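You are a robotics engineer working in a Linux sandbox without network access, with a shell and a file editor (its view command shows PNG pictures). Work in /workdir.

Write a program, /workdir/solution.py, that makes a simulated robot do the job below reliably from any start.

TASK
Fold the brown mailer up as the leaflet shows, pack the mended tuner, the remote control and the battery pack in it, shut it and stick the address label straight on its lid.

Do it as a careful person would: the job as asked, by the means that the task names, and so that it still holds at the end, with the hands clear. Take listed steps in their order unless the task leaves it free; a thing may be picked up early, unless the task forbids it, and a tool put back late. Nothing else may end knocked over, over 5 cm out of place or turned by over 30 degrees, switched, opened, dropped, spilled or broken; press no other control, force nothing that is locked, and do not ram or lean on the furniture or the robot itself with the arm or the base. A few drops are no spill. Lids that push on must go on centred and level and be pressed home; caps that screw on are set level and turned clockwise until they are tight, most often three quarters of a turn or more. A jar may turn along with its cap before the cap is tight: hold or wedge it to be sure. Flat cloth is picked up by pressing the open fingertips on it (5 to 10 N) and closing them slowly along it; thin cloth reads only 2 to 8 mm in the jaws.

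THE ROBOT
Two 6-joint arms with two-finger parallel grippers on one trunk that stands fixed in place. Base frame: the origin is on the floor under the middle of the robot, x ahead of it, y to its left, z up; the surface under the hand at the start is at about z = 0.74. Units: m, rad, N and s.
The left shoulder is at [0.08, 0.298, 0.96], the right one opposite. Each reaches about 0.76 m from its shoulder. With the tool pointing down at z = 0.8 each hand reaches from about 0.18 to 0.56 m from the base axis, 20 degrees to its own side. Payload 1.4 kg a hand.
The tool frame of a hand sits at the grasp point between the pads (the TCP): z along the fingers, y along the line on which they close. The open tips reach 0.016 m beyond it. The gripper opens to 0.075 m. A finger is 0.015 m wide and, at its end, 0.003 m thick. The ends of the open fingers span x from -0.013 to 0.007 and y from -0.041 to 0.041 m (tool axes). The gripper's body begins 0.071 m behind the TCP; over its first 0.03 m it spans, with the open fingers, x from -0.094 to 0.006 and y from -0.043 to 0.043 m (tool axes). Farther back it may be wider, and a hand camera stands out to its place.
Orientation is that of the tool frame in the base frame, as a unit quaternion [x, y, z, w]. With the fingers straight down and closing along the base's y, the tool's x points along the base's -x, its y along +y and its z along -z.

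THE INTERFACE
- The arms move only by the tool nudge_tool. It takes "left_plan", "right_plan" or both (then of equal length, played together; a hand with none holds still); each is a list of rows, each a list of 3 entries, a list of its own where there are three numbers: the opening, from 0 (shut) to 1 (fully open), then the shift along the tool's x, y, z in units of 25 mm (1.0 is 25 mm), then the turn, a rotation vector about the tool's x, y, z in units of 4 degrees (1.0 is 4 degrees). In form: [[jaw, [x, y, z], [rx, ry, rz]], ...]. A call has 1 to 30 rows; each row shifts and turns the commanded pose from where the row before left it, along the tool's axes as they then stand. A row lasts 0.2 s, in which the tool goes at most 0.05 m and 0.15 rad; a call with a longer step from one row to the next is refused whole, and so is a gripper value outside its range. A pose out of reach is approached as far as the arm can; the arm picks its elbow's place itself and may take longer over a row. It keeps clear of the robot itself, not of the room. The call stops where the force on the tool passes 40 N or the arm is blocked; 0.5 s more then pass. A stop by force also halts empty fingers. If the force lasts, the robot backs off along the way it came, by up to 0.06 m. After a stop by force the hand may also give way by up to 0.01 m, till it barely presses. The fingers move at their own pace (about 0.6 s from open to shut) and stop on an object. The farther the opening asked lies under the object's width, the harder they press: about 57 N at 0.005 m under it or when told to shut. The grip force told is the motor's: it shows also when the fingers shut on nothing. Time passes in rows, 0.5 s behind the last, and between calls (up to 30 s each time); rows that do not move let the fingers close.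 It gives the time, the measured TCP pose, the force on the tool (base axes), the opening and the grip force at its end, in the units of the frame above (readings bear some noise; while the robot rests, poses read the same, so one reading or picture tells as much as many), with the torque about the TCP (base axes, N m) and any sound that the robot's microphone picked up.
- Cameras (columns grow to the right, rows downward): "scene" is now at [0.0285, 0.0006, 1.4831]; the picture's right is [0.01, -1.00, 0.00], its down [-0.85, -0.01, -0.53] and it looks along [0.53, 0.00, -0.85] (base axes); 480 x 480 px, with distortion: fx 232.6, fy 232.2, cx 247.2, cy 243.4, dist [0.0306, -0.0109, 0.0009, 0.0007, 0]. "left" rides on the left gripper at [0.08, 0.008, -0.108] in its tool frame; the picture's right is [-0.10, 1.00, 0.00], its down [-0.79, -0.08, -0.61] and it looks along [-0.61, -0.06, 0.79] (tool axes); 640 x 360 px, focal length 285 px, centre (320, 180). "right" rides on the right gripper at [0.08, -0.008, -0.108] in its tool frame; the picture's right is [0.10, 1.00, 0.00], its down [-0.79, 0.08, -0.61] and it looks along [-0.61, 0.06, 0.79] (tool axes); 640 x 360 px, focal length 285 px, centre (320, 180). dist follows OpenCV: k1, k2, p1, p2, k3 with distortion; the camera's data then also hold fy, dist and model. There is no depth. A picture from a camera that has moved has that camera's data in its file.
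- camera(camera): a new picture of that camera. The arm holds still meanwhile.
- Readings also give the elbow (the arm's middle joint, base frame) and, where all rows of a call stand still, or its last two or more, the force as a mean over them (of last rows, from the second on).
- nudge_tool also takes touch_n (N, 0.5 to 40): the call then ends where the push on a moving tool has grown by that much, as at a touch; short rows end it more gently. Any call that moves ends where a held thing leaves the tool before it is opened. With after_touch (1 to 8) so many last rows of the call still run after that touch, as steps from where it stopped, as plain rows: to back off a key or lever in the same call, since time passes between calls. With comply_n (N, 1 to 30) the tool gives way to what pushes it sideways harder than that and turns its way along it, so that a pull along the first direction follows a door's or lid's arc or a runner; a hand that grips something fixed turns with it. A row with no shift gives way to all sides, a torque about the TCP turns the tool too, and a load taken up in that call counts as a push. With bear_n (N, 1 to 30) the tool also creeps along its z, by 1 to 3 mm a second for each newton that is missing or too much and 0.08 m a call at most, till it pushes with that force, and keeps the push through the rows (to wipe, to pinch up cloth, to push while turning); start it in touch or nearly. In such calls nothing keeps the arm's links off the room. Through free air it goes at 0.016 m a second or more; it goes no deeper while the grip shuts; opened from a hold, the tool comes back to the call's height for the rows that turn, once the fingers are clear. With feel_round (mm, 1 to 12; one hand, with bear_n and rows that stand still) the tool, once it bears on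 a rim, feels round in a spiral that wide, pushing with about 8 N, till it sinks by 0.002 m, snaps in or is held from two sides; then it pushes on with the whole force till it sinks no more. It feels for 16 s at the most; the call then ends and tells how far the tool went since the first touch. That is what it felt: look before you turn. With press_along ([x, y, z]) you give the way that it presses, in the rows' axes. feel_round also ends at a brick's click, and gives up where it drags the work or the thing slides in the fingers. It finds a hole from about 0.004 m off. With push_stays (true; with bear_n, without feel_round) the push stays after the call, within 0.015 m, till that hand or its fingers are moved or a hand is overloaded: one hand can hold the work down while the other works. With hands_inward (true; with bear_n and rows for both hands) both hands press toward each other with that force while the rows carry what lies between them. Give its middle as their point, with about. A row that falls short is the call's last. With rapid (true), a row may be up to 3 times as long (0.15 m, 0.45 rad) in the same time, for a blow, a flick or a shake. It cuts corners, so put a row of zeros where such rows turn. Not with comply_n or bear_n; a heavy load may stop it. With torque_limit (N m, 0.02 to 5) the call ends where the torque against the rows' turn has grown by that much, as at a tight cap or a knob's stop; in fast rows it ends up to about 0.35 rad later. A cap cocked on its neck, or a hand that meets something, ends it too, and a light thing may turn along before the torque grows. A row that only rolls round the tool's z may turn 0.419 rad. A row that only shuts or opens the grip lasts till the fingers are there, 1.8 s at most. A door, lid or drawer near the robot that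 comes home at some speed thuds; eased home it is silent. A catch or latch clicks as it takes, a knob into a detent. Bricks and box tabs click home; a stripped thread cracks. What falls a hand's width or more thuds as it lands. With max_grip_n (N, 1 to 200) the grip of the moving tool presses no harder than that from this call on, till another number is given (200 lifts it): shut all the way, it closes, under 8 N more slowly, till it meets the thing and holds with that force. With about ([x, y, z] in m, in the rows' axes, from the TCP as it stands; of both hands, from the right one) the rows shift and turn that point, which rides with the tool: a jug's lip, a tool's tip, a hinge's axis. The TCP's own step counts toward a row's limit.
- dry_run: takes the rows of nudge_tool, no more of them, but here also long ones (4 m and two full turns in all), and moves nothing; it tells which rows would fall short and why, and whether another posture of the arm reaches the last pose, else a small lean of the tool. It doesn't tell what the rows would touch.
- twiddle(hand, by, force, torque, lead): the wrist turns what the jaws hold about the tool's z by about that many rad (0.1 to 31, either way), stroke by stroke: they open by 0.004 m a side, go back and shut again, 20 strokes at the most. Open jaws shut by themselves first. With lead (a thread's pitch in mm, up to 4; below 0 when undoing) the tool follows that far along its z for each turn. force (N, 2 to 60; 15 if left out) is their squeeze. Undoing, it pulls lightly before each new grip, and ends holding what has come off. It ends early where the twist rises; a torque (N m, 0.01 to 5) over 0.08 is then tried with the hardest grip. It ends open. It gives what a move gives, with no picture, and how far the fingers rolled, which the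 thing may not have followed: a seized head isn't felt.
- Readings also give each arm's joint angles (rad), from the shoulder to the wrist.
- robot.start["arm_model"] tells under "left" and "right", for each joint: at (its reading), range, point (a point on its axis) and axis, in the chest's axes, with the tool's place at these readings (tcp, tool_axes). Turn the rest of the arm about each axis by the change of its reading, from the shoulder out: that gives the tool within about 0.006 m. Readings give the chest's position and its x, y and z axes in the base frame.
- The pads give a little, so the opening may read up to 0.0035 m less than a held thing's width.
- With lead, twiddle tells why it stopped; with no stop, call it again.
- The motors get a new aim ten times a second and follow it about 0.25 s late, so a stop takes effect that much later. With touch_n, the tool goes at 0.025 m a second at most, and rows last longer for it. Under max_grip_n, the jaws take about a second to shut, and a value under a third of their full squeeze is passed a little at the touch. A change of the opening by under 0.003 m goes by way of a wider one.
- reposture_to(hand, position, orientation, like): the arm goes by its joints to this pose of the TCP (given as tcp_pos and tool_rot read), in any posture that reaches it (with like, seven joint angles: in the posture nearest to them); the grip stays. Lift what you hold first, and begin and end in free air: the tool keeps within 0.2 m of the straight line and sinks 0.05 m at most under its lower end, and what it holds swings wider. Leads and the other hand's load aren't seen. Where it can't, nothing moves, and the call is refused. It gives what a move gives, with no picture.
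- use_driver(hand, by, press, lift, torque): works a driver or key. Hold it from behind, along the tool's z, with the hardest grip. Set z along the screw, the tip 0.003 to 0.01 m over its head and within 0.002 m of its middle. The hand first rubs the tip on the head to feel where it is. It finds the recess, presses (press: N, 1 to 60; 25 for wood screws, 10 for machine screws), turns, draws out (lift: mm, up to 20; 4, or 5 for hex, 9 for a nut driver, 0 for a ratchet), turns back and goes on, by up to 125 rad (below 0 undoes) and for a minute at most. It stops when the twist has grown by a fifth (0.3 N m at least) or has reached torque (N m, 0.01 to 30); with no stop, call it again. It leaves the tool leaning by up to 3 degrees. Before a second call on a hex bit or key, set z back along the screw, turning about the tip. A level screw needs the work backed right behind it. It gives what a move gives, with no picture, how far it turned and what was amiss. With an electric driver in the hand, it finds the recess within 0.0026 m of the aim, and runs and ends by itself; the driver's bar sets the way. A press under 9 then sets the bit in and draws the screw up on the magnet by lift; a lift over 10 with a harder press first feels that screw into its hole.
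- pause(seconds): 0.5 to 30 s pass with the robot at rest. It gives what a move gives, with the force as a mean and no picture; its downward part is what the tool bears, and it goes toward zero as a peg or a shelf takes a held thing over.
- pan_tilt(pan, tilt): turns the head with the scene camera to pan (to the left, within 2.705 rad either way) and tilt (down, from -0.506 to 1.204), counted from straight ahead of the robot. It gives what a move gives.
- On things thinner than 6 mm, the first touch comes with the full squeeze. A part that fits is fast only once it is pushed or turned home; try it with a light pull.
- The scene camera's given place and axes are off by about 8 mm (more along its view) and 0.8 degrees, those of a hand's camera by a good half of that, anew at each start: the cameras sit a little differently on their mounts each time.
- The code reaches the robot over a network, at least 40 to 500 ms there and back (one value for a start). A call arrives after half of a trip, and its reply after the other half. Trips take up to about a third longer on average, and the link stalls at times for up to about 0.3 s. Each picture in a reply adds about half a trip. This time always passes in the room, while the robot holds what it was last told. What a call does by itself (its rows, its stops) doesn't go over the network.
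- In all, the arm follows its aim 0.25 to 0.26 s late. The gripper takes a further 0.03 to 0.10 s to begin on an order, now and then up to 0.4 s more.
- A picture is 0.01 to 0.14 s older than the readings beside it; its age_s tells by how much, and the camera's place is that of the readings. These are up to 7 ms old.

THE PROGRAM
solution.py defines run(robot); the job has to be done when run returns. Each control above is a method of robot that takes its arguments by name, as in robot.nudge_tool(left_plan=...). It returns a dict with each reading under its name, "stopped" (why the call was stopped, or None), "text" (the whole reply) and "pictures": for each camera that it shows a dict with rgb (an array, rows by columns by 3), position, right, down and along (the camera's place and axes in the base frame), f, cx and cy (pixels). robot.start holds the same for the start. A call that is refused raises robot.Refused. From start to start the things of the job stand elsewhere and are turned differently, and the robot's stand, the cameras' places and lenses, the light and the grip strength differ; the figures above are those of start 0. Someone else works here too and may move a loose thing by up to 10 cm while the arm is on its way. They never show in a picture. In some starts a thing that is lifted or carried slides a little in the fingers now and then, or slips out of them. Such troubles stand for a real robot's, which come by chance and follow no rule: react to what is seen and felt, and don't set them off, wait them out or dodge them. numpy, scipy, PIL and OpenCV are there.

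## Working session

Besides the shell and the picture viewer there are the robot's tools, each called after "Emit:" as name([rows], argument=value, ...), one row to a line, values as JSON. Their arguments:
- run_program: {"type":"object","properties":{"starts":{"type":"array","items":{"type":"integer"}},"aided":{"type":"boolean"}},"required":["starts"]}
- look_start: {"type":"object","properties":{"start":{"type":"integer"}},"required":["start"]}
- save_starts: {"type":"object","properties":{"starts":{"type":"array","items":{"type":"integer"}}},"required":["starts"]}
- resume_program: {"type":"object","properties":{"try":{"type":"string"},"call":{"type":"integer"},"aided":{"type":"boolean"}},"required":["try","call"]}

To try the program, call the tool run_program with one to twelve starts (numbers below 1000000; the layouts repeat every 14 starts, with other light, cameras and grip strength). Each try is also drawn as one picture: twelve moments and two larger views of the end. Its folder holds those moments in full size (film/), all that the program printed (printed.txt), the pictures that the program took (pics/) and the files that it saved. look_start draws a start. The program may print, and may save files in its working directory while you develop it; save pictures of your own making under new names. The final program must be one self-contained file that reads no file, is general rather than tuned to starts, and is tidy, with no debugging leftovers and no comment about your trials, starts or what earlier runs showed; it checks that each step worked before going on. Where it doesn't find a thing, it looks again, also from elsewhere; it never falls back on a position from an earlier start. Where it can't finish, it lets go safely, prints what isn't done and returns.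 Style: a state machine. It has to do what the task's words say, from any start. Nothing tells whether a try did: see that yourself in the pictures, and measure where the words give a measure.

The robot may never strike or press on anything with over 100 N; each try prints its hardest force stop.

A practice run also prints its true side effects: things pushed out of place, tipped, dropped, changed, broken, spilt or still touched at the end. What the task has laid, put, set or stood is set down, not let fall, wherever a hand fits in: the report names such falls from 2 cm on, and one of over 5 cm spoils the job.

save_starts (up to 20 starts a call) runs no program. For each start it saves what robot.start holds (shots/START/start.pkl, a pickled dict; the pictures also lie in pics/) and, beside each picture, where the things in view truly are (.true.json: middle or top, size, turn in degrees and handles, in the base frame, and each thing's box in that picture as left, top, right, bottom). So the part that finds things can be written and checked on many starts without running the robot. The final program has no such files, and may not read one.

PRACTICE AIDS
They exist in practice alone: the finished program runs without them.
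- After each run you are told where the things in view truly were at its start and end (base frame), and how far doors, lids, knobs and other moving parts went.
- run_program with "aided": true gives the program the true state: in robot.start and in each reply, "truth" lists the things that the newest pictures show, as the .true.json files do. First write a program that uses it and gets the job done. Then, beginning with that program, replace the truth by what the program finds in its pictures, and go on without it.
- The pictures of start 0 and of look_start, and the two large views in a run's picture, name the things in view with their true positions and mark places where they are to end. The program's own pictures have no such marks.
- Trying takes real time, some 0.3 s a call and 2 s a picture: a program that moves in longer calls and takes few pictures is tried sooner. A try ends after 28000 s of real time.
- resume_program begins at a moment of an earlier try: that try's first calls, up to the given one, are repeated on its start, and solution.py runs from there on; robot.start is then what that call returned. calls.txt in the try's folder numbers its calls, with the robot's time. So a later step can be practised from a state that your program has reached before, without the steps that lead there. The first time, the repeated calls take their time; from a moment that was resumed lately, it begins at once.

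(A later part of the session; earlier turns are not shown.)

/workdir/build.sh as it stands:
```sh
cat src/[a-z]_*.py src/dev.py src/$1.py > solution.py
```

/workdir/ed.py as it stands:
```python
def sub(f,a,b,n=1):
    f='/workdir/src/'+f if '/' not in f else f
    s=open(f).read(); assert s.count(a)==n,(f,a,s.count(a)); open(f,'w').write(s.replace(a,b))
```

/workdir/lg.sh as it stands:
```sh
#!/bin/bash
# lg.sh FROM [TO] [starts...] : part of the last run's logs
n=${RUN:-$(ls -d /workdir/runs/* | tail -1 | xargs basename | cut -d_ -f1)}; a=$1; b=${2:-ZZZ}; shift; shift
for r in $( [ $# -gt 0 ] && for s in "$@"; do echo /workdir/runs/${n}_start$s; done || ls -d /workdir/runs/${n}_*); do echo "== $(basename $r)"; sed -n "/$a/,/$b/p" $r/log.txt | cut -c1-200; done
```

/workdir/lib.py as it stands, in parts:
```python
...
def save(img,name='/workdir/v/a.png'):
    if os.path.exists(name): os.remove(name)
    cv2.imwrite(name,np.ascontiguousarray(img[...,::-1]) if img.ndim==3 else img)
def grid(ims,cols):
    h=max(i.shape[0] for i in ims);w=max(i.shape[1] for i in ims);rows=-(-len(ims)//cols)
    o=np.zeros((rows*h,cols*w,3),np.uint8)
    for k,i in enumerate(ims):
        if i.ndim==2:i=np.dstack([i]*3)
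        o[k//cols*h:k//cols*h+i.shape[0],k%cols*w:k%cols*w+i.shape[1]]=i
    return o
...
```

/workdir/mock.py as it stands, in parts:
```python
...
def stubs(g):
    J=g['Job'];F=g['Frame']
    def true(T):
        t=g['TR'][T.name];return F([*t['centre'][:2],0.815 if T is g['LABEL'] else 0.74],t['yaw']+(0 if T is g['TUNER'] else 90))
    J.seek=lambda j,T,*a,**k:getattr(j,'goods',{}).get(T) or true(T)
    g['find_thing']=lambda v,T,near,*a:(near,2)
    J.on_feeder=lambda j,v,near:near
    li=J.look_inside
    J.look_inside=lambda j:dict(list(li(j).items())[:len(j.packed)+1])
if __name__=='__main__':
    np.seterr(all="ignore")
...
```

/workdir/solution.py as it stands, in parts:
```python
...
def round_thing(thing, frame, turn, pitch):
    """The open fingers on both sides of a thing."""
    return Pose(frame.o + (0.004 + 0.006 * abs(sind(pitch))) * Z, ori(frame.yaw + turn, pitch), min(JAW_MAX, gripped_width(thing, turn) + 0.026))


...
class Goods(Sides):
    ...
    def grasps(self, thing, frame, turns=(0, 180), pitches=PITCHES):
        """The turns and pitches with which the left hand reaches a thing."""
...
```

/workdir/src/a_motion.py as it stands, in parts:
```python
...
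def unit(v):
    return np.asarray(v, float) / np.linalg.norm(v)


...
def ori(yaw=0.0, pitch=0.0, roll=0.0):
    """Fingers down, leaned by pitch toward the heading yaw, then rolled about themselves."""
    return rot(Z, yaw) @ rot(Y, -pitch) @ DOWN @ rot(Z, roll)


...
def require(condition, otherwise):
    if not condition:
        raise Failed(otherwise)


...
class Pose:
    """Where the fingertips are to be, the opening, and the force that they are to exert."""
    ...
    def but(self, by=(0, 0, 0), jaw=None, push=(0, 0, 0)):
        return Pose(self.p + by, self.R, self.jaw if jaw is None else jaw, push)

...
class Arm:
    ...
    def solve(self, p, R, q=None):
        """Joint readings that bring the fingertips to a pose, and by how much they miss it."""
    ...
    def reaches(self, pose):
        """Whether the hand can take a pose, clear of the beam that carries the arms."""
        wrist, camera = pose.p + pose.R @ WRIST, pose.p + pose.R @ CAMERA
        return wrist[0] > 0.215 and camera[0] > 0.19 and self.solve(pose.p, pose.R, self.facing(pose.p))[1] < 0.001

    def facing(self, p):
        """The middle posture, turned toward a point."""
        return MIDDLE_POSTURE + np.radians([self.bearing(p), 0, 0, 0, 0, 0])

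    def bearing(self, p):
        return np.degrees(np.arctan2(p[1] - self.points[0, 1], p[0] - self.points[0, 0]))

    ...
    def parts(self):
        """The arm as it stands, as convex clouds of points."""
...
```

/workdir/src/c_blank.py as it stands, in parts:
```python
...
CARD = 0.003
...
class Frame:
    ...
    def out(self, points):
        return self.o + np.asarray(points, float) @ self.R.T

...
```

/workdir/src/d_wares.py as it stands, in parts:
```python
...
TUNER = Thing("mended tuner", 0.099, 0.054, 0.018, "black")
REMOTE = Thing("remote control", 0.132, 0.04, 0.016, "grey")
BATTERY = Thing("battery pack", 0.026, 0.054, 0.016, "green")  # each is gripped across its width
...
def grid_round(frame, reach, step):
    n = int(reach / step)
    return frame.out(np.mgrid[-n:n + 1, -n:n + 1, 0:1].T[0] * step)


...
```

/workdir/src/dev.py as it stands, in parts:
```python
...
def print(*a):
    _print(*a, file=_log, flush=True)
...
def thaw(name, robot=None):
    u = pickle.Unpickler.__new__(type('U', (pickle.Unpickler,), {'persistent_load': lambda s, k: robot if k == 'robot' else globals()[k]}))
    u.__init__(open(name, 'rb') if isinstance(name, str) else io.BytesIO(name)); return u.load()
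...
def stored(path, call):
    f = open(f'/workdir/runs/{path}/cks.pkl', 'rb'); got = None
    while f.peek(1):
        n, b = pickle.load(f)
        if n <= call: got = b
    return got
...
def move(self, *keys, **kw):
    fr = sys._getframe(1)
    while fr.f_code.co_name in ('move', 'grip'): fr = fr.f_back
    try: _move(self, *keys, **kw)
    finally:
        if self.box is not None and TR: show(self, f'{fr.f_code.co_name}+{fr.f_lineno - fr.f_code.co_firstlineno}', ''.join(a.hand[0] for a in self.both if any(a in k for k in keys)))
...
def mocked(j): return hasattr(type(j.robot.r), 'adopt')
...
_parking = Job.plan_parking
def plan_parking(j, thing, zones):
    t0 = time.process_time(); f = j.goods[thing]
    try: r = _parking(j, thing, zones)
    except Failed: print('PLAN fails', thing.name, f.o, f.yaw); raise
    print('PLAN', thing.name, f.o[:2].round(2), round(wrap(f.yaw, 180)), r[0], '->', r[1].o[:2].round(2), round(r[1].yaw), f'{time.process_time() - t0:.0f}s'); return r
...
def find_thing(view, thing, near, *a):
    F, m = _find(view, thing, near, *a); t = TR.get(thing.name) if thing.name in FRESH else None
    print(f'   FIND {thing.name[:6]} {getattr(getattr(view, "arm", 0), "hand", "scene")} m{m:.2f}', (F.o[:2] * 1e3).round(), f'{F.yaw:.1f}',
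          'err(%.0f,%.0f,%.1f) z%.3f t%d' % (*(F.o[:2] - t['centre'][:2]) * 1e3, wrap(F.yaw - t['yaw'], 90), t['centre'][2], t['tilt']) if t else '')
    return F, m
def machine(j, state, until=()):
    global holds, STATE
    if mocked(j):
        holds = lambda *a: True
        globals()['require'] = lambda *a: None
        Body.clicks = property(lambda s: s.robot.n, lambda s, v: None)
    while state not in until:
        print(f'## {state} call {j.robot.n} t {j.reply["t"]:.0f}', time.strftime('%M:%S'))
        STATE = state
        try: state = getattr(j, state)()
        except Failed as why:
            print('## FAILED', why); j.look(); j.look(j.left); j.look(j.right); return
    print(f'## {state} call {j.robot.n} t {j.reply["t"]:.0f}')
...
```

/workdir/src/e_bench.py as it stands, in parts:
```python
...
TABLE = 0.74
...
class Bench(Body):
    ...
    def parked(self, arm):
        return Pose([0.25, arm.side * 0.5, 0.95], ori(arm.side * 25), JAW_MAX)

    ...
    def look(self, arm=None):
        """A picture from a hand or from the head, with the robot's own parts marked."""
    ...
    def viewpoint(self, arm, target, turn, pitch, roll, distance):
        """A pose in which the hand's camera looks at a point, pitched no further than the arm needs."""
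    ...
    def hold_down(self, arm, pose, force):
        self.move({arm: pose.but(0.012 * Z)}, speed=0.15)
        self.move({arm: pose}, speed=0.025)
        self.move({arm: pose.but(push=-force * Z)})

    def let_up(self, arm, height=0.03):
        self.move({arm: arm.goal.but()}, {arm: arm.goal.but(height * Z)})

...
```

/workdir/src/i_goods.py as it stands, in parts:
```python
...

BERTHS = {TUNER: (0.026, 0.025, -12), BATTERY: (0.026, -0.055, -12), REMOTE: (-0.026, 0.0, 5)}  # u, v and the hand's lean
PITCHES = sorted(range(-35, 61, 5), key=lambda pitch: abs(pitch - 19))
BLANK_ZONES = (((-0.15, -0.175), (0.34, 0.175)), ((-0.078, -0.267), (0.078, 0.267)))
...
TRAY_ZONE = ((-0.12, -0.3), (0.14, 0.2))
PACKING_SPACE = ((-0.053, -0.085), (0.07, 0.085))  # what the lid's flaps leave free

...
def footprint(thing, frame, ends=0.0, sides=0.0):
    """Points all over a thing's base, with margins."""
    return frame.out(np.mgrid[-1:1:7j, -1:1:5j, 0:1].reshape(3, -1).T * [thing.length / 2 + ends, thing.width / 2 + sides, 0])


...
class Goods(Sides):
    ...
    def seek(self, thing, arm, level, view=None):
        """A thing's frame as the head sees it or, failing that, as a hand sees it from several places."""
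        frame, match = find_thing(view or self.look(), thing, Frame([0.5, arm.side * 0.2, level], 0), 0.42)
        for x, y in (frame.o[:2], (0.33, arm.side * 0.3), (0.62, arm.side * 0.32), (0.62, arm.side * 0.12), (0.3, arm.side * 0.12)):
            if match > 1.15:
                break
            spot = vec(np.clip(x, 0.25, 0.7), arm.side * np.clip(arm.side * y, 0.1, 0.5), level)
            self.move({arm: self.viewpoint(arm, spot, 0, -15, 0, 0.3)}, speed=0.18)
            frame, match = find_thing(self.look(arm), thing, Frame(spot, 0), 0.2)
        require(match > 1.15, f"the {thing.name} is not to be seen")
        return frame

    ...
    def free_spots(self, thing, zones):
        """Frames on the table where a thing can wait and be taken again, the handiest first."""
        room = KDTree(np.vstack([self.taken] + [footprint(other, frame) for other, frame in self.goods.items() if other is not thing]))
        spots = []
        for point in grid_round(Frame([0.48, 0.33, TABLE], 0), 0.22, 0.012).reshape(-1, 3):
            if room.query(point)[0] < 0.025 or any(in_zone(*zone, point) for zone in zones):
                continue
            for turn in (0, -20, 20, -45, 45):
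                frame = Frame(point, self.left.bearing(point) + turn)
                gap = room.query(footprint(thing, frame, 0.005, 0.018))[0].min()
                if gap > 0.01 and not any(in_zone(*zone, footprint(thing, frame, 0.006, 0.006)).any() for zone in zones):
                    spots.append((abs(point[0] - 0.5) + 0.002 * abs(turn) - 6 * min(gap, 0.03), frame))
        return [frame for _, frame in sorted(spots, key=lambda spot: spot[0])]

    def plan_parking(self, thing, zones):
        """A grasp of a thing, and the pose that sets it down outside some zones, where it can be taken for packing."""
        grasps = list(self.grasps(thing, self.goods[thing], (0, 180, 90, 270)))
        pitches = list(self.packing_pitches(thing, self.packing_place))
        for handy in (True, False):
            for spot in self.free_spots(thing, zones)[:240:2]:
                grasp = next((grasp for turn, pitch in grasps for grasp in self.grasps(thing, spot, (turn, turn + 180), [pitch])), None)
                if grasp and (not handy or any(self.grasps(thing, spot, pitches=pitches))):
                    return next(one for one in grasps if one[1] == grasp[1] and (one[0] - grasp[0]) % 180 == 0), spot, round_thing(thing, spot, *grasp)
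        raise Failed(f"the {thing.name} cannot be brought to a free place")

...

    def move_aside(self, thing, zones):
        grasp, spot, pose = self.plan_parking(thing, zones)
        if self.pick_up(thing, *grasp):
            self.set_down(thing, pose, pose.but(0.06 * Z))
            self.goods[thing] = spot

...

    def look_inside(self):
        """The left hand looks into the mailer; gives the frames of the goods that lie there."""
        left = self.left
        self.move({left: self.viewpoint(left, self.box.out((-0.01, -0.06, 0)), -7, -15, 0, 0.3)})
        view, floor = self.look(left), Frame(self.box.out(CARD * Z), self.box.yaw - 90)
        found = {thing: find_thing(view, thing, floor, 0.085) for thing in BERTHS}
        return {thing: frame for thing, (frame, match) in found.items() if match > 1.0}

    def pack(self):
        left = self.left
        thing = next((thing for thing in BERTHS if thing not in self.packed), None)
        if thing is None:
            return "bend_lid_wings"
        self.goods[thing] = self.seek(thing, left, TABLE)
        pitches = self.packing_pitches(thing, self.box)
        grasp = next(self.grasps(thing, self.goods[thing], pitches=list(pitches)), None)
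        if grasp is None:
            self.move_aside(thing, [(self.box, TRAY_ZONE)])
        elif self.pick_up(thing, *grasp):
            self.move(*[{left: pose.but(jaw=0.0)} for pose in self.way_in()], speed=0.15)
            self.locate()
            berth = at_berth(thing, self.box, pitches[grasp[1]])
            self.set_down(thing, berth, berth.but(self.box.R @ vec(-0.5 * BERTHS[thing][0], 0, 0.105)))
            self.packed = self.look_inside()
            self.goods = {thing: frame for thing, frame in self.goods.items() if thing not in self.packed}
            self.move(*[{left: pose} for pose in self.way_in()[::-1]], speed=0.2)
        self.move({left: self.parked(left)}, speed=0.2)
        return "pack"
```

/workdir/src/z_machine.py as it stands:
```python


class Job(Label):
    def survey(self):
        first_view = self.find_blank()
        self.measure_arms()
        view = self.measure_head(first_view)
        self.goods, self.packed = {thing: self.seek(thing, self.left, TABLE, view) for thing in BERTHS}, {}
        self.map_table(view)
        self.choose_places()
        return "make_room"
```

View /workdir/runs/092_start0/film.png

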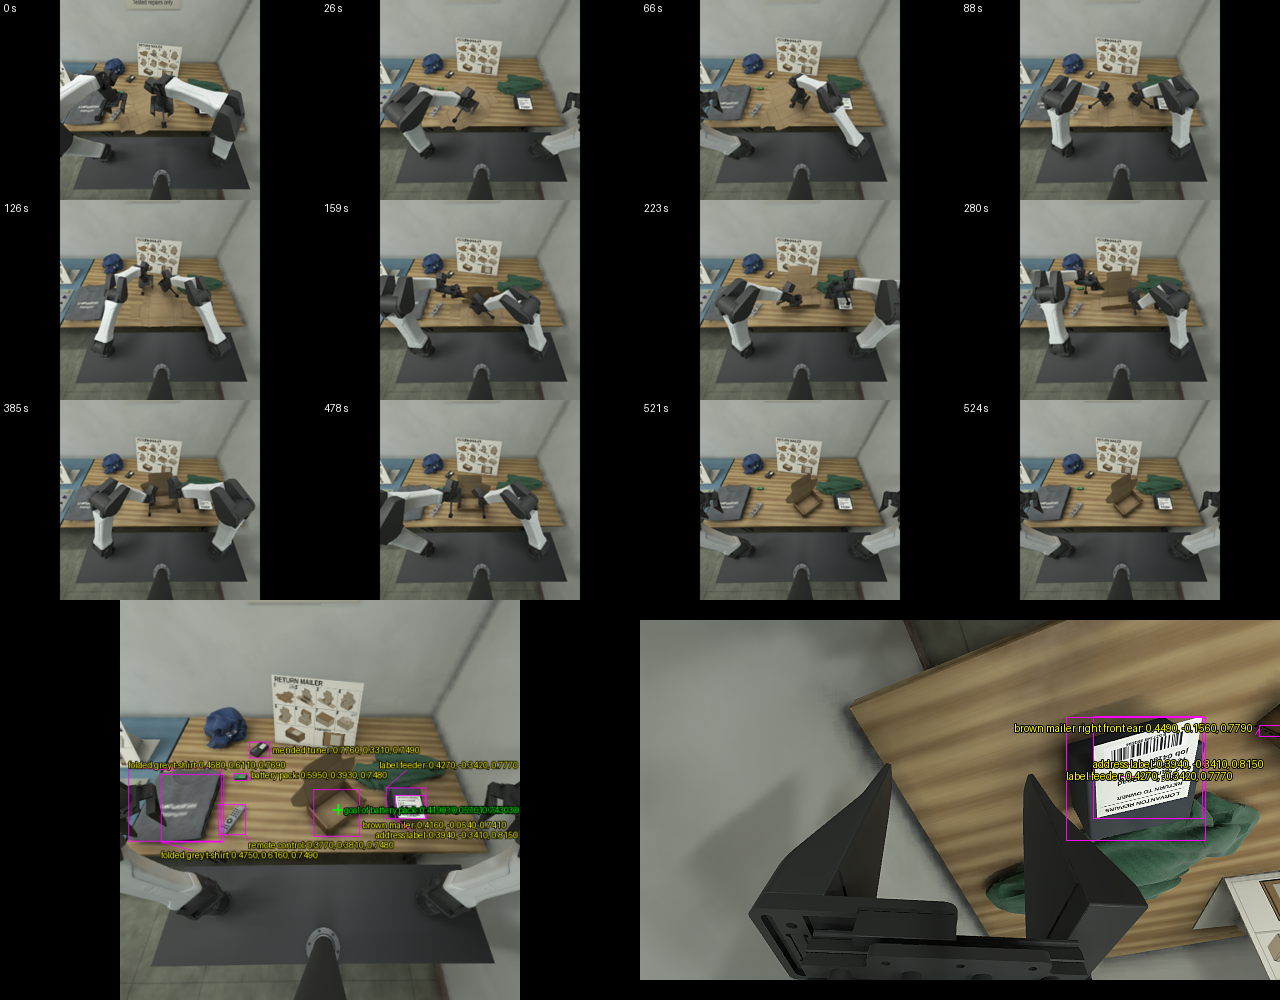

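```bash
cd /workdir && cat lib.py | head -60; cat > /tmp/t1.py <<'E'
import sys; sys.path.insert(0,'/workdir')
from lib import *
j=thaw(stored('092_start0',386))[0]
print([np.degrees(a.offset).round(1) for a in j.both])
T=[t for t in j.goods if t.name.startswith('mended')][0]
print(list(j.grasps(T,j.goods[T],(0,180,90,270))))
for p in range(45,80,5):
    q=round_thing(T,j.goods[T],0,p); r=j.left.solve(q.p,q.R,j.left.facing(q.p)); print(p,np.degrees(r[0]).round(),r[1])
E
cd /tmp && python3 /tmp/t1.py
```

```text
"""offline access to the program's code: from lib import *"""
import os,sys
os.makedirs('/tmp/lib',exist_ok=True); _d=os.getcwd(); os.chdir('/tmp/lib')
import glob as _g
_src=''.join(open(f).read() for f in sorted(_g.glob('/workdir/src/[a-z]_*.py'))+['/workdir/src/dev.py'])
exec(compile(_src,'src','exec')); os.chdir(_d); print=_print
def save(img,name='/workdir/v/a.png'):
    if os.path.exists(name): os.remove(name)
    cv2.imwrite(name,np.ascontiguousarray(img[...,::-1]) if img.ndim==3 else img)
def grid(ims,cols):
    h=max(i.shape[0] for i in ims);w=max(i.shape[1] for i in ims);rows=-(-len(ims)//cols)
    o=np.zeros((rows*h,cols*w,3),np.uint8)
    for k,i in enumerate(ims):
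        if i.ndim==2:i=np.dstack([i]*3)
        o[k//cols*h:k//cols*h+i.shape[0],k%cols*w:k%cols*w+i.shape[1]]=i
    return o
import json
def shot(n):
    st=pickle.load(open(f'/workdir/shots/{n}/start.pkl','rb'));T={}
    for c in ['scene','left','right']:
        for t in json.load(open(f'/workdir/shots/{n}/pics/000_{c}.true.json'))['things']: T[t['name']]=t
    t=T['brown mailer'];return st,T,Frame([*t['centre'][:2],0.74],t['yaw']+90)
def topview(v,B,us,vs,step,z=0.0):
    u,w=np.meshgrid(np.arange(us[1],us[0],-step),np.arange(vs[1],vs[0],-step),indexing='ij')
    return v.warp(B.out(np.stack([u,w,np.full_like(u,z)],-1))).copy()
def looks(run):
    f=open(f'/workdir/runs/{run}/looks.pkl','rb')
    while f.peek(1): yield pickle.load(f)
[array([ 0.3, -0.3,  0.6, -0.5,  0.7, -0.4]), array([ 0.4, -0.1,  0.3, -4.3,  0.7,  1.9])]
[]
45 [ -7.  88.  24.  17.  67. -24.] 0.023123263526812314
50 [ -8.  88.  24.  15.  64. -23.] 0.01721390304750186
55 [ -9.  89.  24.  13.  61. -22.] 0.011555030243730755
60 [-10.  90.  24.   9.  57. -21.] 0.006215473577461064
65 [-11.  91.  24.   5.  54. -19.] 0.0012943600675686003
70 [-11.  89.  33.  -6.  51. -16.] 5.798481133075394e-07
75 [-12.  89.  40. -18.  50. -12.] 3.2023886472247175e-07
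```

```bash
cd /workdir && python3 - <<'E'
from ed import sub
sub('i_goods.py','''    def move_aside(self, thing, zones):
        grasp, spot''','''    def shove(self, pose, by):
        """The shut fingers press on a thing and drag it along."""
        left = self.left
        self.move({left: pose.but(0.06 * Z)}, speed=0.18)
        self.hold_down(left, pose, 3)
        self.move({left: pose.but(by, push=unit(by) - 3 * Z)}, speed=0.05)
        self.let_up(left, 0.06)

    def draw_near(self, thing):
        """A thing that lies where the hand cannot take it is dragged by its near end."""
        left, frame = self.left, self.goods[thing]
        by = 0.08 * unit(HANDY_PLACE.o - frame.o)
        end = max(footprint(thing, frame, -0.015, -thing.width / 2), key=by.dot) + thing.height * Z
        pose = next(filter(left.reaches, [Pose(end, ori(left.bearing(end), pitch)) for pitch in (*PITCHES, 70)]), None)
        require(pose, f"the {thing.name} is out of reach")
        self.shove(pose, by)
        self.move({left: self.parked(left)}, speed=0.2)
        self.goods[thing] = self.seek(thing, left, TABLE)

    def move_aside(self, thing, zones):
        grasps = list(self.grasps(thing, self.goods[thing], (0, 180, 90, 270)))
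        if not grasps:
            return self.draw_near(thing)
        grasp, spot''')
sub('i_goods.py','self.plan_parking(thing, zones)','self.plan_parking(thing, grasps, zones)')
sub('i_goods.py','def plan_parking(self, thing, zones)','def plan_parking(self, thing, grasps, zones)')
sub('i_goods.py','''"""A grasp of a thing, and the pose that sets it down outside some zones, where it can be taken for packing."""
        grasps = list(self.grasps(thing, self.goods[thing], (0, 180, 90, 270)))
''','''"""One of the grasps of a thing, a spot outside some zones where it can be taken for packing, and the pose that sets it down there."""
''')
sub('i_goods.py','grid_round(Frame([0.48, 0.33, TABLE], 0), 0.22','grid_round(HANDY_PLACE, 0.22')
sub('i_goods.py','PACKING_SPACE =','HANDY_PLACE = Frame([0.48, 0.33, TABLE], 0)  # for the left hand\nPACKING_SPACE =')
sub('dev.py','def plan_parking(j, thing, zones)','def plan_parking(j, thing, *zones)')
sub('dev.py','_parking(j, thing, zones)','_parking(j, thing, *zones)')
E
bash build.sh exp64
```

```text
(no output)
```

Emit:
resume_program(try="091_start0", call=361, aided=true)

```text
start 0: the program ran to its end; ended at 592 s after 70 calls; force stops 1, the hardest at 40 N; side effects: none; picture: runs/093_start0/film.png
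truly, at the start (base frame, m): brown mailer middle [0.385, 0.107, 0.741], turned -63.0 degrees; mended tuner middle [0.776, 0.331, 0.749], turned -32.0 degrees; brown mailer inside top [0.389, 0.109, 0.743], turned -63.0 degrees; remote control middle [0.377, 0.381, 0.748], turned -113.0 degrees; battery pack middle [0.595, 0.393, 0.748], turned 91.0 degrees; address label middle [0.394, -0.341, 0.815], turned -92.0 degrees; brown mailer left wall top middle [0.304, 0.268, 0.741], turned to 0.0 degrees (shut 90.0, open 0.0); brown mailer left inner wall middle [0.286, 0.303, 0.741], turned to 0.0 degrees (shut 90.0, open 0.0); brown mailer left outer wall middle [0.322, 0.232, 0.741], turned to 0.0 degrees (shut 90.0, open 0.0); brown mailer front wall middle [0.296, 0.062, 0.741], turned to 0.0 degrees (shut 90.0, open 0.0); brown mailer left front ear middle [0.239, 0.177, 0.741], turned to -0.0 degrees (shut 90.0, open 0.0); brown mailer right front ear middle [0.355, -0.052, 0.741], turned to -0.0 degrees (shut 90.0, open 0.0); brown mailer left back ear middle [0.416, 0.267, 0.741], turned to 0.0 degrees (shut 90.0, open 0.0); brown mailer right outer wall middle [0.449, -0.018, 0.741], turned to -0.0 degrees (shut 90.0, open 0.0); brown mailer right wall top middle [0.467, -0.053, 0.741], turned to 0.0 degrees (shut 90.0, open 0.0); brown mailer back wall middle [0.475, 0.153, 0.741], turned to -0.0 degrees (shut 90.0, open 0.0)
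truly, at the end (base frame, m): brown mailer middle [0.418, -0.054, 0.741], turned -51.0 degrees; mended tuner middle [0.778, 0.334, 0.749], turned -30.0 degrees; brown mailer inside top [0.421, -0.051, 0.743], turned -51.0 degrees; remote control middle [0.377, 0.381, 0.748], turned -113.0 degrees; battery pack middle [0.595, 0.393, 0.748], turned 91.0 degrees; address label middle [0.394, -0.341, 0.815], turned -92.0 degrees; blue t-shirt middle [0.893, 0.518, 0.784], its own corners (two of the hem, then the upper outer ends) [[0.986, 0.526, 0.745], [0.883, 0.5, 0.742], [0.974, 0.642, 0.751], [0.962, 0.458, 0.741]], the middle of its top edge [0.784, 0.549, 0.744], 12% lying open; label feeder middle [0.427, -0.342, 0.777], turned -92.0 degrees; folded grey t-shirt middle [0.458, 0.611, 0.769], turned -89.0 degrees; folded grey t-shirt middle [0.475, 0.616, 0.749], turned -91.0 degrees; mailer leaflet middle [0.891, 0.035, 0.873], turned -99.0 degrees; brown mailer left lid wing middle [0.398, 0.084, 0.877], turned to 2.5 degrees (shut 90.0, open 0.0); brown mailer back wall middle [0.467, -0.014, 0.778], turned to 90.3 degrees (shut 90.0, open 0.0); brown mailer lid middle [0.474, -0.008, 0.876], turned to -8.7 degrees (shut 90.0, open 0.0)
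truly, parts that move: brown mailer left wall top turns from 90 (shut) to 0 (open) degrees: 0 at the start, 0 to 90.6 on the way, 90.6 at the end; brown mailer left inner wall turns from 90 (shut) to 0 (open) degrees: 0 at the start, 0 to 88.8 on the way, 88.8 at the end; brown mailer left outer wall turns from 90 (shut) to 0 (open) degrees: 0 at the start, 0 to 89.6 on the way, 89.6 at the end; brown mailer front wall turns from 90 (shut) to 0 (open) degrees: 0 at the start, 0 to 84.8 on the way, 84.7 at the end; brown mailer left front ear turns from 90 (shut) to 0 (open) degrees: -0 at the start, -0 to 89.5 on the way, 89.5 at the end; brown mailer right front ear turns from 90 (shut) to 0 (open) degrees: -0 at the start, -0 to 89.6 on the way, 89.6 at the end; brown mailer left back ear turns from 90 (shut) to 0 (open) degrees: 0 at the start, 0 to 0 on the way, 0 at the end; brown mailer right outer wall turns from 90 (shut) to 0 (open) degrees: -0 at the start, -0 to 90 on the way, 89.6 at the end
```

```bash
cd /workdir; bash lg.sh "## pack" | tail -120
```

```text
== 093_start0
## pack call 384 t 520 21:24
   FIND mended scene m1.27 [775. 334.] -32.5 err(-1,3,-0.5) z0.749 t0
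#387 shove+3: (418,-54)y39  | le(-2,-2,-4)F(-8,5,1)
#388 hold_down+1: (418,-54)y39  | le(-3,0,-2)F(-1,1,2)
#389 hold_down+2: (418,-54)y39  | le(4,-3,10)F(-7,3,2)
#390 hold_down+3: (418,-54)y39  | le(4,-2,8)F(-7,4,5)
#391 shove+5: (418,-54)y39  | le(-7,4,-10)F(6,-4,-1)
#392 let_up+1: (418,-54)y39  | le(0,-1,0)F(0,0,-2)
#393 draw_near+8: (418,-54)y39  | le(-4,2,1)F(-1,0,-2)
   FIND mended scene m1.20 [768. 336.] -30.0 err(-1,4,0.0) z0.749 t0
#396 pack+18: (418,-54)y39  | le(-1,0,0)F(-5,1,-2)
## pack call 396 t 539 21:55
   FIND mended scene m1.24 [767. 335.] -30.0 err(-1,3,0.0) z0.749 t0
#399 shove+3: (418,-54)y39  | le(-2,-1,-2)F(-5,3,0)
#400 hold_down+1: (418,-54)y39  | le(2,-3,-2)F(-1,0,3)
#401 hold_down+2: (418,-54)y39  | le(4,-5,9)F(0,-2,3)
#402 hold_down+3: (418,-54)y39  | le(4,-4,9)F(-5,3,5)
#403 shove+5: (418,-54)y39  | le(-6,1,-11)F(4,-4,0)
#404 let_up+1: (418,-54)y39  | le(-1,-1,1)F(-1,0,-2)
#405 draw_near+8: (418,-54)y39  | le(-3,2,2)F(0,-1,-2)
   FIND mended scene m1.24 [772. 336.] -30.0 err(-2,3,0.0) z0.749 t0
#408 pack+18: (418,-54)y39  | le(-1,1,0)F(0,1,2)
## pack call 408 t 559 22:24
   FIND mended scene m1.25 [773. 336.] -30.0 err(-1,3,0.0) z0.749 t0
#411 shove+3: (418,-54)y39  | le(-2,-2,-3)F(1,0,2)
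#412 hold_down+1: (418,-54)y39  | le(-3,-1,-4)F(-5,3,4)
#413 hold_down+2: (418,-54)y39  | le(1,-4,10)F(-3,1,2)
#414 hold_down+3: (418,-54)y39  | le(9,-8,9)F(4,-3,5)
#415 shove+5: (418,-54)y39  | le(-7,2,-11)F(5,-4,0)
#416 let_up+1: (418,-54)y39  | le(0,-2,1)F(1,-1,-2)
#417 draw_near+8: (418,-54)y39  | le(-4,1,0)F(1,-1,-2)
   FIND mended scene m1.20 [780. 338.] -28.5 err(-0,4,2.5) z0.749 t0
#420 pack+18: (418,-54)y39  | le(-1,2,-1)F(-4,-1,-1)
## pack call 420 t 579 22:50
   FIND mended scene m1.21 [780. 338.] -30.0 err(-0,4,1.0) z0.749 t0
#423 shove+3: (418,-54)y39  | le(-4,-2,-5)F(-7,5,0)
#424 hold_down+1: (418,-54)y39  | le(-1,-1,-2)F(1,-1,2)
#425 hold_down+2: (418,-54)y39  | le(4,-5,10)F(-7,4,2)
#426 hold_down+3: (418,-54)y39  | le(4,-5,8)F(1,-2,5)
   !! stopped in row 6 (left hand): the force on the tool passed its limit at 40 N (the readings are from after the stop); the commanded pose is now the measured one
#427 shove+5: (418,-54)y39  | le(0,0,0)F(-5,4,1)
## FAILED the arms were stopped: stopped in row 6 (left hand): the force on the tool passed its limit at 40 N (the readings are from after the stop); the commanded pose is now the measured one
```

```bash
cd /workdir && python3 - <<'E'
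from ed import sub
sub('i_goods.py','range(-35, 61, 5)','range(-30, 46, 5)')
sub('i_goods.py','[Pose(end, ori(left.bearing(end), pitch)) for pitch in (*PITCHES, 70)]','[Pose(end, ori(left.bearing(end) + 15, pitch, 90)) for pitch in (*PITCHES, 50, 55, 60)]')
E
cat > /tmp/t1.py <<'E'
import sys; sys.path.insert(0,'/workdir')
from lib import *
j=thaw(stored('092_start0',386))[0]
for turn,roll in ((0,90),(15,90),(-15,90),(15,60),(-15,60),(0,60),(0,45),(0,0)):
  o=[]
  for p in (40,45,50,55,60,65):
    for x in np.arange(0.86,0.6,-0.005):
        q=Pose([x,0.33,0.758],ori(turn,p,roll))
        if j.left.reaches(q): break
    a=j.left; a.q=a.solve(q.p,q.R,a.facing(q.p))[0]; a.width=0
    o.append(f'{p}:{x:.3f}/{min(P[:,2].min() for P in a.parts()[1::2]+a.parts()[4:])*1000-740:.0f}')
  print(turn,roll,*o)
E
cd /tmp && python3 /tmp/t1.py
```

```text
0 90 40:0.760/43 45:0.775/36 50:0.790/28 55:0.800/20 60:0.810/12 65:0.815/4
15 90 40:0.740/43 45:0.755/36 50:0.770/28 55:0.780/20 60:0.790/12 65:0.795/4
-15 90 40:0.765/43 45:0.780/36 50:0.795/28 55:0.805/20 60:0.815/12 65:0.820/4
15 60 40:0.725/45 45:0.745/37 50:0.760/30 55:0.775/22 60:0.785/15 65:0.795/7
-15 60 40:0.745/45 45:0.765/37 50:0.780/30 55:0.795/22 60:0.805/15 65:0.815/7
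0 60 40:0.740/45 45:0.760/38 50:0.775/30 55:0.790/22 60:0.800/15 65:0.810/7
0 45 40:0.735/49 45:0.755/37 50:0.770/26 55:0.785/15 60:0.800/2 65:0.810/-9
0 0 40:0.725/33 45:0.745/21 50:0.760/9 55:0.780/-5 60:0.790/-17 65:0.805/-31
```

```bash
cd /workdir && sed -i 's/left.bearing(end) + 15, pitch, 90/left.bearing(end) - 10, pitch, 90/' src/i_goods.py && python3 - <<'E'
from ed import sub
sub('dev.py',"""        STATE = state
""","""        STATE = state; COUNT[state] = COUNT.get(state, 0) + 1
        if COUNT[state] > 7 and not mocked(j): print('## LOOP'); return
""")
sub('dev.py',"def machine(","COUNT = {}\ndef machine(")
E
bash build.sh exp64
```

```text
(no output)
```

Emit:
resume_program(try="091_start0", call=361, aided=true)

```text
start 0: the program ran to its end; ended at 678 s after 128 calls; force stops 0; side effects: parcel flap is still touched; picture: runs/094_start0/film.png
truly, at the start (base frame, m): brown mailer middle [0.385, 0.107, 0.741], turned -63.0 degrees; mended tuner middle [0.776, 0.331, 0.749], turned -32.0 degrees; brown mailer inside top [0.389, 0.109, 0.743], turned -63.0 degrees; remote control middle [0.377, 0.381, 0.748], turned -113.0 degrees; battery pack middle [0.595, 0.393, 0.748], turned 91.0 degrees; address label middle [0.394, -0.341, 0.815], turned -92.0 degrees; brown mailer left wall top middle [0.304, 0.268, 0.741], turned to 0.0 degrees (shut 90.0, open 0.0); brown mailer left inner wall middle [0.286, 0.303, 0.741], turned to 0.0 degrees (shut 90.0, open 0.0); brown mailer left outer wall middle [0.322, 0.232, 0.741], turned to 0.0 degrees (shut 90.0, open 0.0); brown mailer front wall middle [0.296, 0.062, 0.741], turned to 0.0 degrees (shut 90.0, open 0.0); brown mailer left front ear middle [0.239,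 0.177, 0.741], turned to -0.0 degrees (shut 90.0, open 0.0); brown mailer right front ear middle [0.355, -0.052, 0.741], turned to -0.0 degrees (shut 90.0, open 0.0); brown mailer left back ear middle [0.416, 0.267, 0.741], turned to 0.0 degrees (shut 90.0, open 0.0); brown mailer right outer wall middle [0.449, -0.018, 0.741], turned to -0.0 degrees (shut 90.0, open 0.0); brown mailer right wall top middle [0.467, -0.053, 0.741], turned to 0.0 degrees (shut 90.0, open 0.0); brown mailer back wall middle [0.475, 0.153, 0.741], turned to -0.0 degrees (shut 90.0, open 0.0)
truly, at the end (base frame, m): brown mailer middle [0.387, -0.087, 0.741], turned -27.0 degrees; mended tuner middle [0.379, -0.054, 0.752], turned -29.0 degrees; brown mailer inside top [0.389, -0.084, 0.743], turned -27.0 degrees; remote control middle [0.377, -0.11, 0.751], turned -118.0 degrees; battery pack middle [0.441, -0.088, 0.751], turned 64.0 degrees; address label middle [0.394, -0.341, 0.815], turned -92.0 degrees; brown mailer left lid wing middle [0.316, 0.036, 0.877], turned to 2.7 degrees (shut 90.0, open 0.0); brown mailer left back ear middle [0.315, -0.008, 0.779], turned to 89.5 degrees (shut 90.0, open 0.0); brown mailer left wall top middle [0.298, -0.042, 0.814], turned to 90.6 degrees (shut 90.0, open 0.0); brown mailer left outer wall middle [0.295, -0.04, 0.778], turned to 89.6 degrees (shut 90.0, open 0.0); brown mailer lid middle [0.423, -0.018, 0.876], turned to -4.9 degrees (shut 90.0, open 0.0); brown mailer tuck flap middle [0.429, -0.005, 0.97], turned to 0.6 degrees (shut 90.0, open 0.0); brown mailer back wall middle [0.417, -0.028, 0.778], turned to 86.2 degrees (shut 90.0, open 0.0); label feeder middle [0.427, -0.342, 0.777], turned -92.0 degrees; brown mailer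 front wall middle [0.356, -0.147, 0.778], turned to 84.6 degrees (shut 90.0, open 0.0); brown mailer right lid wing middle [0.529, -0.073, 0.877], turned to 1.0 degrees (shut 90.0, open 0.0)
truly, parts that move: brown mailer left wall top turns from 90 (shut) to 0 (open) degrees: 0 at the start, 0 to 90.6 on the way, 90.6 at the end; brown mailer left inner wall turns from 90 (shut) to 0 (open) degrees: 0 at the start, 0 to 88.8 on the way, 88.8 at the end; brown mailer left outer wall turns from 90 (shut) to 0 (open) degrees: 0 at the start, 0 to 89.6 on the way, 89.6 at the end; brown mailer front wall turns from 90 (shut) to 0 (open) degrees: 0 at the start, 0 to 84.8 on the way, 84.6 at the end; brown mailer left front ear turns from 90 (shut) to 0 (open) degrees: -0 at the start, -0 to 89.5 on the way, 89.5 at the end; brown mailer right front ear turns from 90 (shut) to 0 (open) degrees: -0 at the start, -0 to 89.6 on the way, 89.5 at the end; brown mailer left back ear turns from 90 (shut) to 0 (open) degrees: 0 at the start, 0 to 89.5 on the way, 89.5 at the end; brown mailer right outer wall turns from 90 (shut) to 0 (open) degrees: -0 at the start, -0 to 90 on the way, 89.6 at the end
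```

```bash
cd /workdir; bash lg.sh "## pack" | tail -150
```

```text
== 094_start0
## pack call 384 t 520 25:42
   FIND mended scene m1.27 [775. 334.] -32.5 err(-1,3,-0.5) z0.749 t0
   !! miss left 2 [ -2  78  24  42  85 -96]
#387 shove+3: (417,-54)y39  | le(-2,3,-5)F(-4,4,0)
#388 hold_down+1: (417,-54)y39  | le(2,0,0)F(-4,4,2)
#389 hold_down+2: (417,-54)y39  | le(6,-4,5)F(-5,3,2)
#390 hold_down+3: (417,-54)y39  | le(5,-2,4)F(-4,4,6)
#391 shove+5: (417,-54)y39  | le(2,0,3)F(2,-4,1)
#392 let_up+1: (417,-54)y39  | le(0,-1,3)F(-1,1,-2)
#393 draw_near+8: (417,-54)y39  | le(-2,2,1)F(0,0,-2)
   FIND mended scene m1.26 [699. 333.] -31.5 err(-1,3,0.5) z0.749 t0
#396 pack+18: (417,-54)y39  | le(-1,1,1)F(4,1,1)
## pack call 396 t 543 26:16
   FIND mended scene m1.25 [698. 333.] -30.0 err(-2,3,2.0) z0.749 t0
#399 pick_up+3: (417,-54)y39  | le(-1,1,-4)F(-7,2,0)
   FIND mended left m1.65 [704. 330.] -31.5 err(4,-0,0.5) z0.749 t0
#402 pick_up+10: (417,-54)y39  | le(6,-4,0)F(-4,2,1)
#403 pick_up+11: (417,-54)y39  | le(-2,1,0)F(2,0,8)
#404 pick_up+12: (417,-54)y39  | le(1,-1,1)F(-6,4,2)
   !! miss left 3 [ -8  77  24  45  66 -31]
#405 pick_up+13: (417,-54)y39  | le(-2,1,4)F(5,-3,-1)
#406 pack+11: (417,-54)y39  | le(-2,1,-1)F(0,3,-1)
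   LOOK#410 pack+12 q0.45 0.4s mv(-3,3,1) err(-2,1,0.6) 
#411 set_down+3: (417,-54)y39  | le(-1,5,-6)F(0,4,0)
#412 set_down+3: (417,-54)y39  | le(-3,10,-7)F(0,0,2)
#413 set_down+3: (417,-54)y39  | le(-3,-1,4)F(0,2,5)
#414 set_down+5: (418,-51)y38  | le(-3,-2,2)F(-2,4,2)
#415 set_down+6: (418,-50)y38  | le(-1,2,2)F(1,2,-2)
#416 look_inside+3: (418,-50)y38  | le(-1,2,-1)F(-1,8,-1)
   FIND mended left m1.40 [415. -19.] -50.6 err(-3,-2,0.4) z0.752 t0
   FIND batter left m0.51 [482. -39.] 19.4 err(-113,-432,18.4) z0.748 t0
   FIND remote left m0.87 [433. -22.] -24.1 err(56,-403,-1.1) z0.748 t0
#420 pack+17: (418,-50)y38  | le(1,3,-1)F(0,-1,2)
#421 pack+18: (418,-50)y38  | le(0,1,0)F(-5,-1,-2)
## pack call 421 t 582 27:06
   FIND batter scene m1.71 [593. 395.] 2.5 err(-2,2,1.5) z0.748 t0
#424 pick_up+3: (418,-50)y38  | le(1,-1,-3)F(-6,2,0)
   FIND batter left m1.65 [598. 396.] -2.5 err(3,3,-3.5) z0.748 t0
#427 pick_up+10: (418,-50)y38  | le(-2,1,-4)F(0,0,1)
#428 pick_up+11: (418,-50)y38  | le(-2,1,-1)F(-1,2,4)
#429 pick_up+12: (418,-50)y38  | le(0,1,-1)F(-7,4,1)
#430 pick_up+13: (418,-50)y38  | le(-2,1,2)F(-1,0,-1)
#431 pack+11: (418,-50)y38  | le(-2,2,0)F(0,3,-1)
   LOOK#435 pack+12 q0.47 0.3s mv(3,3,-2) err(-2,1,-0.1) 
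#436 set_down+3: (418,-50)y38  | le(1,-1,-4)F(0,4,-1)
#437 set_down+3: (418,-50)y38  | le(-4,4,-7)F(-1,2,1)
#438 set_down+3: (418,-50)y38  | le(-2,3,1)F(-1,-2,6)
#439 set_down+5: (418,-51)y38 B=86 | le(0,2,4)F(0,0,0)
#440 set_down+6: (418,-51)y38  | le(-1,3,-4)F(0,8,-1)
#441 look_inside+3: (418,-51)y38  | le(-2,6,-3)F(0,-4,-1)
   FIND mended left m1.43 [412. -14.] -52.3 err(-6,4,-1.3) z0.752 t0
   FIND batter left m1.24 [466. -78.] -52.3 err(-1,-4,-1.3) z0.751 t0
   FIND remote left m0.67 [404. -15.] -50.8 err(27,-396,-27.8) z0.748 t0
#444 pack+17: (418,-51)y38 lbe=90 | le(1,2,0)F(-3,2,0)
#445 pack+18: (418,-51)y38  | le(-1,2,1)F(-4,-1,-1)
## pack call 445 t 621 28:05
   FIND remote scene m1.83 [374. 381.] -23.5 err(-3,-0,-0.5) z0.748 t0
#448 pick_up+3: (418,-51)y38  | le(-2,3,-3)F(1,1,1)
   FIND remote left m1.69 [375. 384.] -23.5 err(-2,3,-0.5) z0.748 t0
#451 pick_up+10: (418,-51)y38  | le(-5,2,-3)F(1,0,2)
#452 pick_up+11: (418,-51)y38  | le(-4,1,-2)F(1,1,6)
#453 pick_up+12: (418,-51)y38  | le(0,-1,0)F(1,-1,0)
#454 pick_up+13: (418,-51)y38  | le(0,1,1)F(0,-1,-3)
#455 pack+11: (418,-51)y38  | le(-1,2,-2)F(0,3,-1)
   LOOK#459 pack+12 q0.48 0.4s mv(0,-1,-0) err(-2,1,-0.2) 
#460 set_down+3: (418,-51)y38  | le(0,3,-4)F(-1,7,-1)
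#461 set_down+3: (418,-51)y38  | le(0,0,2)F(1,0,3)
#462 set_down+3: (418,-51)y38  | le(1,-1,17)F(1,2,11)
#463 set_down+5: (418,-51)y38  | le(0,-7,18)F(0,2,11)
#464 set_down+6: (418,-51)y38  | le(0,0,-1)F(-1,-1,-1)
#465 look_inside+3: (418,-51)y38  | le(0,3,-2)F(-1,8,0)
   FIND mended left m1.09 [394. -22.] -137.9 err(-28,-2,4.1) z0.752 t0
   FIND batter left m0.63 [ 359. -127.] 17.6 err(-108,-53,-21.4) z0.751 t0
   FIND remote left m1.09 [398. -71.] -50.4 err(-1,-2,0.6) z0.751 t0
#468 pack+17: (418,-51)y38  | le(4,0,0)F(-2,2,-1)
#469 pack+18: (418,-51)y38  | le(0,1,0)F(-4,-1,-2)
## pack call 469 t 657 29:20
   FIND batter scene m0.86 [472. -72.] -50.0 err(5,2,1.0) z0.751 t0
#472 seek+7: (418,-72)y41 Lid=-3 lw=9 | le(1,3,-1)F(-2,5,-1)
   FIND batter left m0.61 [417.  32.] 55.0 err(-51,124,13.0) z0.751 t0
#475 seek+7: (418,-72)y41 Lid=-8 lw=3 | le(0,2,1)F(3,-2,0)
   FIND batter left m0.63 [315. 214.] 80.0 err(-153,306,37.0) z0.751 t0
#478 seek+7: (418,-72)y41  | le(1,-1,-2)F(-3,1,0)
   FIND batter left m0.62 [609. 231.] 77.5 err(141,323,34.5) z0.751 t0
#481 seek+7: (418,-72)y41  | le(-2,-4,-2)F(-2,3,0)
   FIND batter left m0.62 [575.  38.] 55.0 err(107,130,12.0) z0.751 t0
#484 seek+7: (387,-87)y63 Lid=-5 | le(-2,2,2)F(1,-4,0)
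   FIND batter left m0.58 [325. 195.] -92.5 err(-116,283,23.5) z0.751 t0
## FAILED the battery pack is not to be seen
```

```bash
cd /workdir && ls runs/094_start0/pics | grep png | tr '\n' ' ' | cut -c1-900; cat > pv.py <<'E'
import sys,glob; from lib import *
run=sys.argv[1]; ims=[]
for n in sys.argv[2:]:
    p=glob.glob(f'/workdir/runs/{run}/pics/{int(n):03d}_*.png')[0] if int(n)>=0 else sorted(glob.glob(f'/workdir/runs/{run}/pics/*.png'))[int(n)]
    i=cv2.imread(p)[...,::-1]
    if 'scene' in p: i=cv2.resize(i[130:310,80:400],None,fx=2,fy=2,interpolation=cv2.INTER_CUBIC)
    ims.append(i)
save(grid(ims,2 if len(ims)>1 else 1))
E
grep -n camera runs/094_start0/calls.txt | tail -32 | awk '{print $1}' | tr '\n' ' '
```

```text
407_scene.png 411_scene.png 416_left.png 417_right.png 418_scene.png 427_left.png 428_right.png 429_scene.png 432_scene.png 441_scene.png 444_scene.png 447_left.png 454_left.png 455_right.png 456_scene.png 465_left.png 469_scene.png 472_left.png 479_left.png 480_right.png 481_scene.png 489_left.png 493_scene.png 496_left.png 503_left.png 504_right.png 505_scene.png 513_left.png 517_scene.png 520_left.png 523_left.png 526_left.png 529_left.png 532_left.png 533_scene.png 534_left.png 535_right.png 
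381:381 382:382 383:383 386:386 395:395 398:398 401:401 408:408 409:409 410:410 419:419 423:423 426:426 433:433 434:434 435:435 443:443 447:447 450:450 457:457 458:458 459:459 467:467 471:471 474:474 477:477 480:480 483:483 486:486 487:487 488:488 489:489 
```

```bash
cd /workdir && python3 pv.py 094_start0 465 489 513 517
```

```text
(no output)
```

View /workdir/v/a.png

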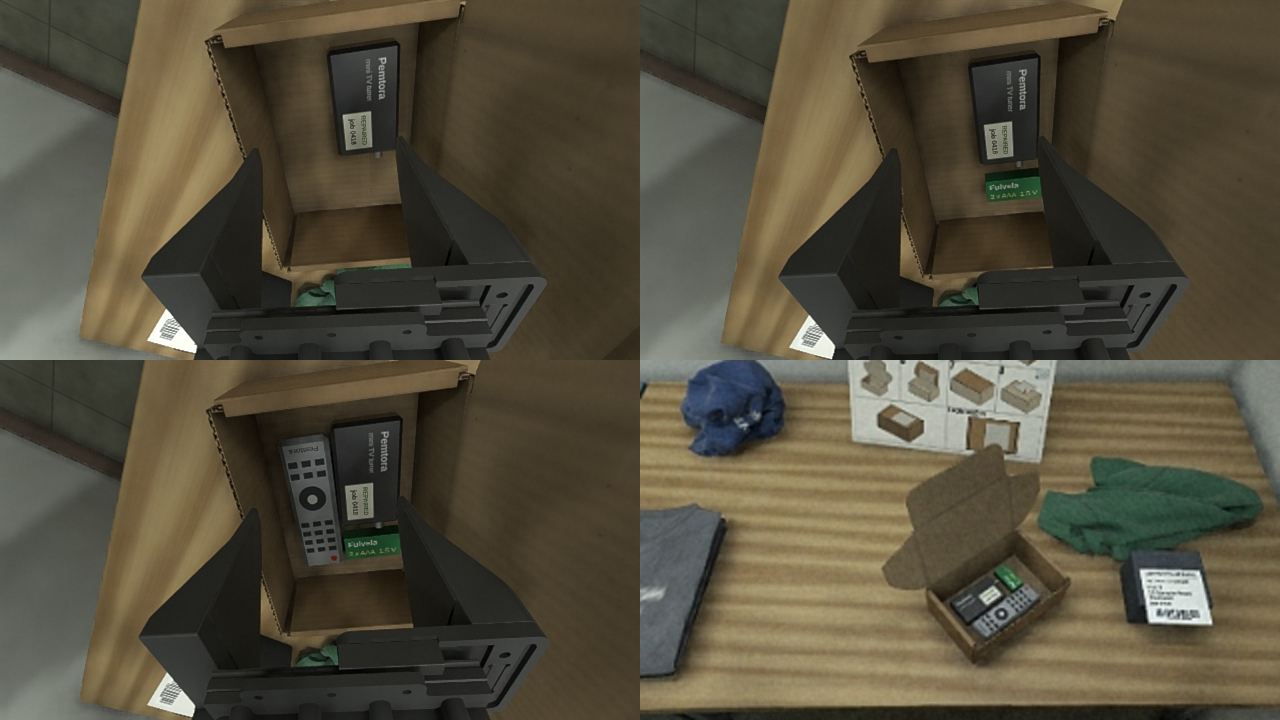

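```bash
cd /workdir && python3 - <<'E'
from ed import sub
f='i_goods.py'
sub(f,'{TUNER: (0.026, 0.025, -12), BATTERY: (0.026, -0.055, -12), REMOTE: (-0.026, 0.0, 5)}','{TUNER: (0.029, 0.023, -15), BATTERY: (0.029, -0.057, -15), REMOTE: (-0.031, 0.0, 9)}')
sub(f,'''        for x, y in (frame.o[:2], (0.33, arm.side * 0.3), (0.62, arm.side * 0.32), (0.62, arm.side * 0.12), (0.3, arm.side * 0.12)):''','''        for x, y in (frame.o[:2], (0.33, 0), (0.62, 0), (0.45, arm.side * 0.5)):''')
sub(f,'arm.side * np.clip(arm.side * y, 0.1, 0.5), level)','arm.side * np.clip(arm.side * y, arm.side * self.box.o[1] + 0.33, 0.5), level)')
sub(f,'Frame(spot, 0), 0.2)','Frame(spot, 0), 0.25)')
sub(f,'''    def look_inside(self):
        """The left hand looks into the mailer; gives the frames of the goods that lie there."""
        left = self.left
        self.move({left: self.viewpoint(left, self.box.out((-0.01, -0.06, 0)), -7, -15, 0, 0.3)})
        view, floor = self.look(left), Frame(self.box.out(CARD * Z), self.box.yaw - 90)
        found = {thing: find_thing(view, thing, floor, 0.085) for thing in BERTHS}
        return {thing: frame for thing, (frame, match) in found.items() if match > 1.0}
''','''    def lies_inside(self, thing):
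        """The left hand looks whether a thing lies at its berth."""
        left = self.left
        self.move({left: self.viewpoint(left, self.box.out((-0.01, -0.06, 0)), -7, -15, 0, 0.3)})
        return find_thing(self.look(left), thing, Frame(self.box.out([*BERTHS[thing][:2], CARD]), self.box.yaw - 90), 0.03, 25)[1] > 0.7
''')
sub(f,'''            self.packed = self.look_inside()
            self.goods = {thing: frame for thing, frame in self.goods.items() if thing not in self.packed}
''','''            if self.lies_inside(thing):
                del self.goods[thing]
''')
sub(f,'thing = next((thing for thing in BERTHS if thing not in self.packed), None)','thing = next(iter(self.goods), None)')
sub('z_machine.py','self.goods, self.packed = {thing: self.seek(thing, self.left, TABLE, view) for thing in BERTHS}, {}','self.goods = {thing: self.seek(thing, self.left, TABLE, view) for thing in BERTHS}')
sub('/workdir/mock.py',"""    li=J.look_inside
    J.look_inside=lambda j:dict(list(li(j).items())[:len(j.packed)+1])
""","")
E
bash build.sh exp64
```

```text
(no output)
```

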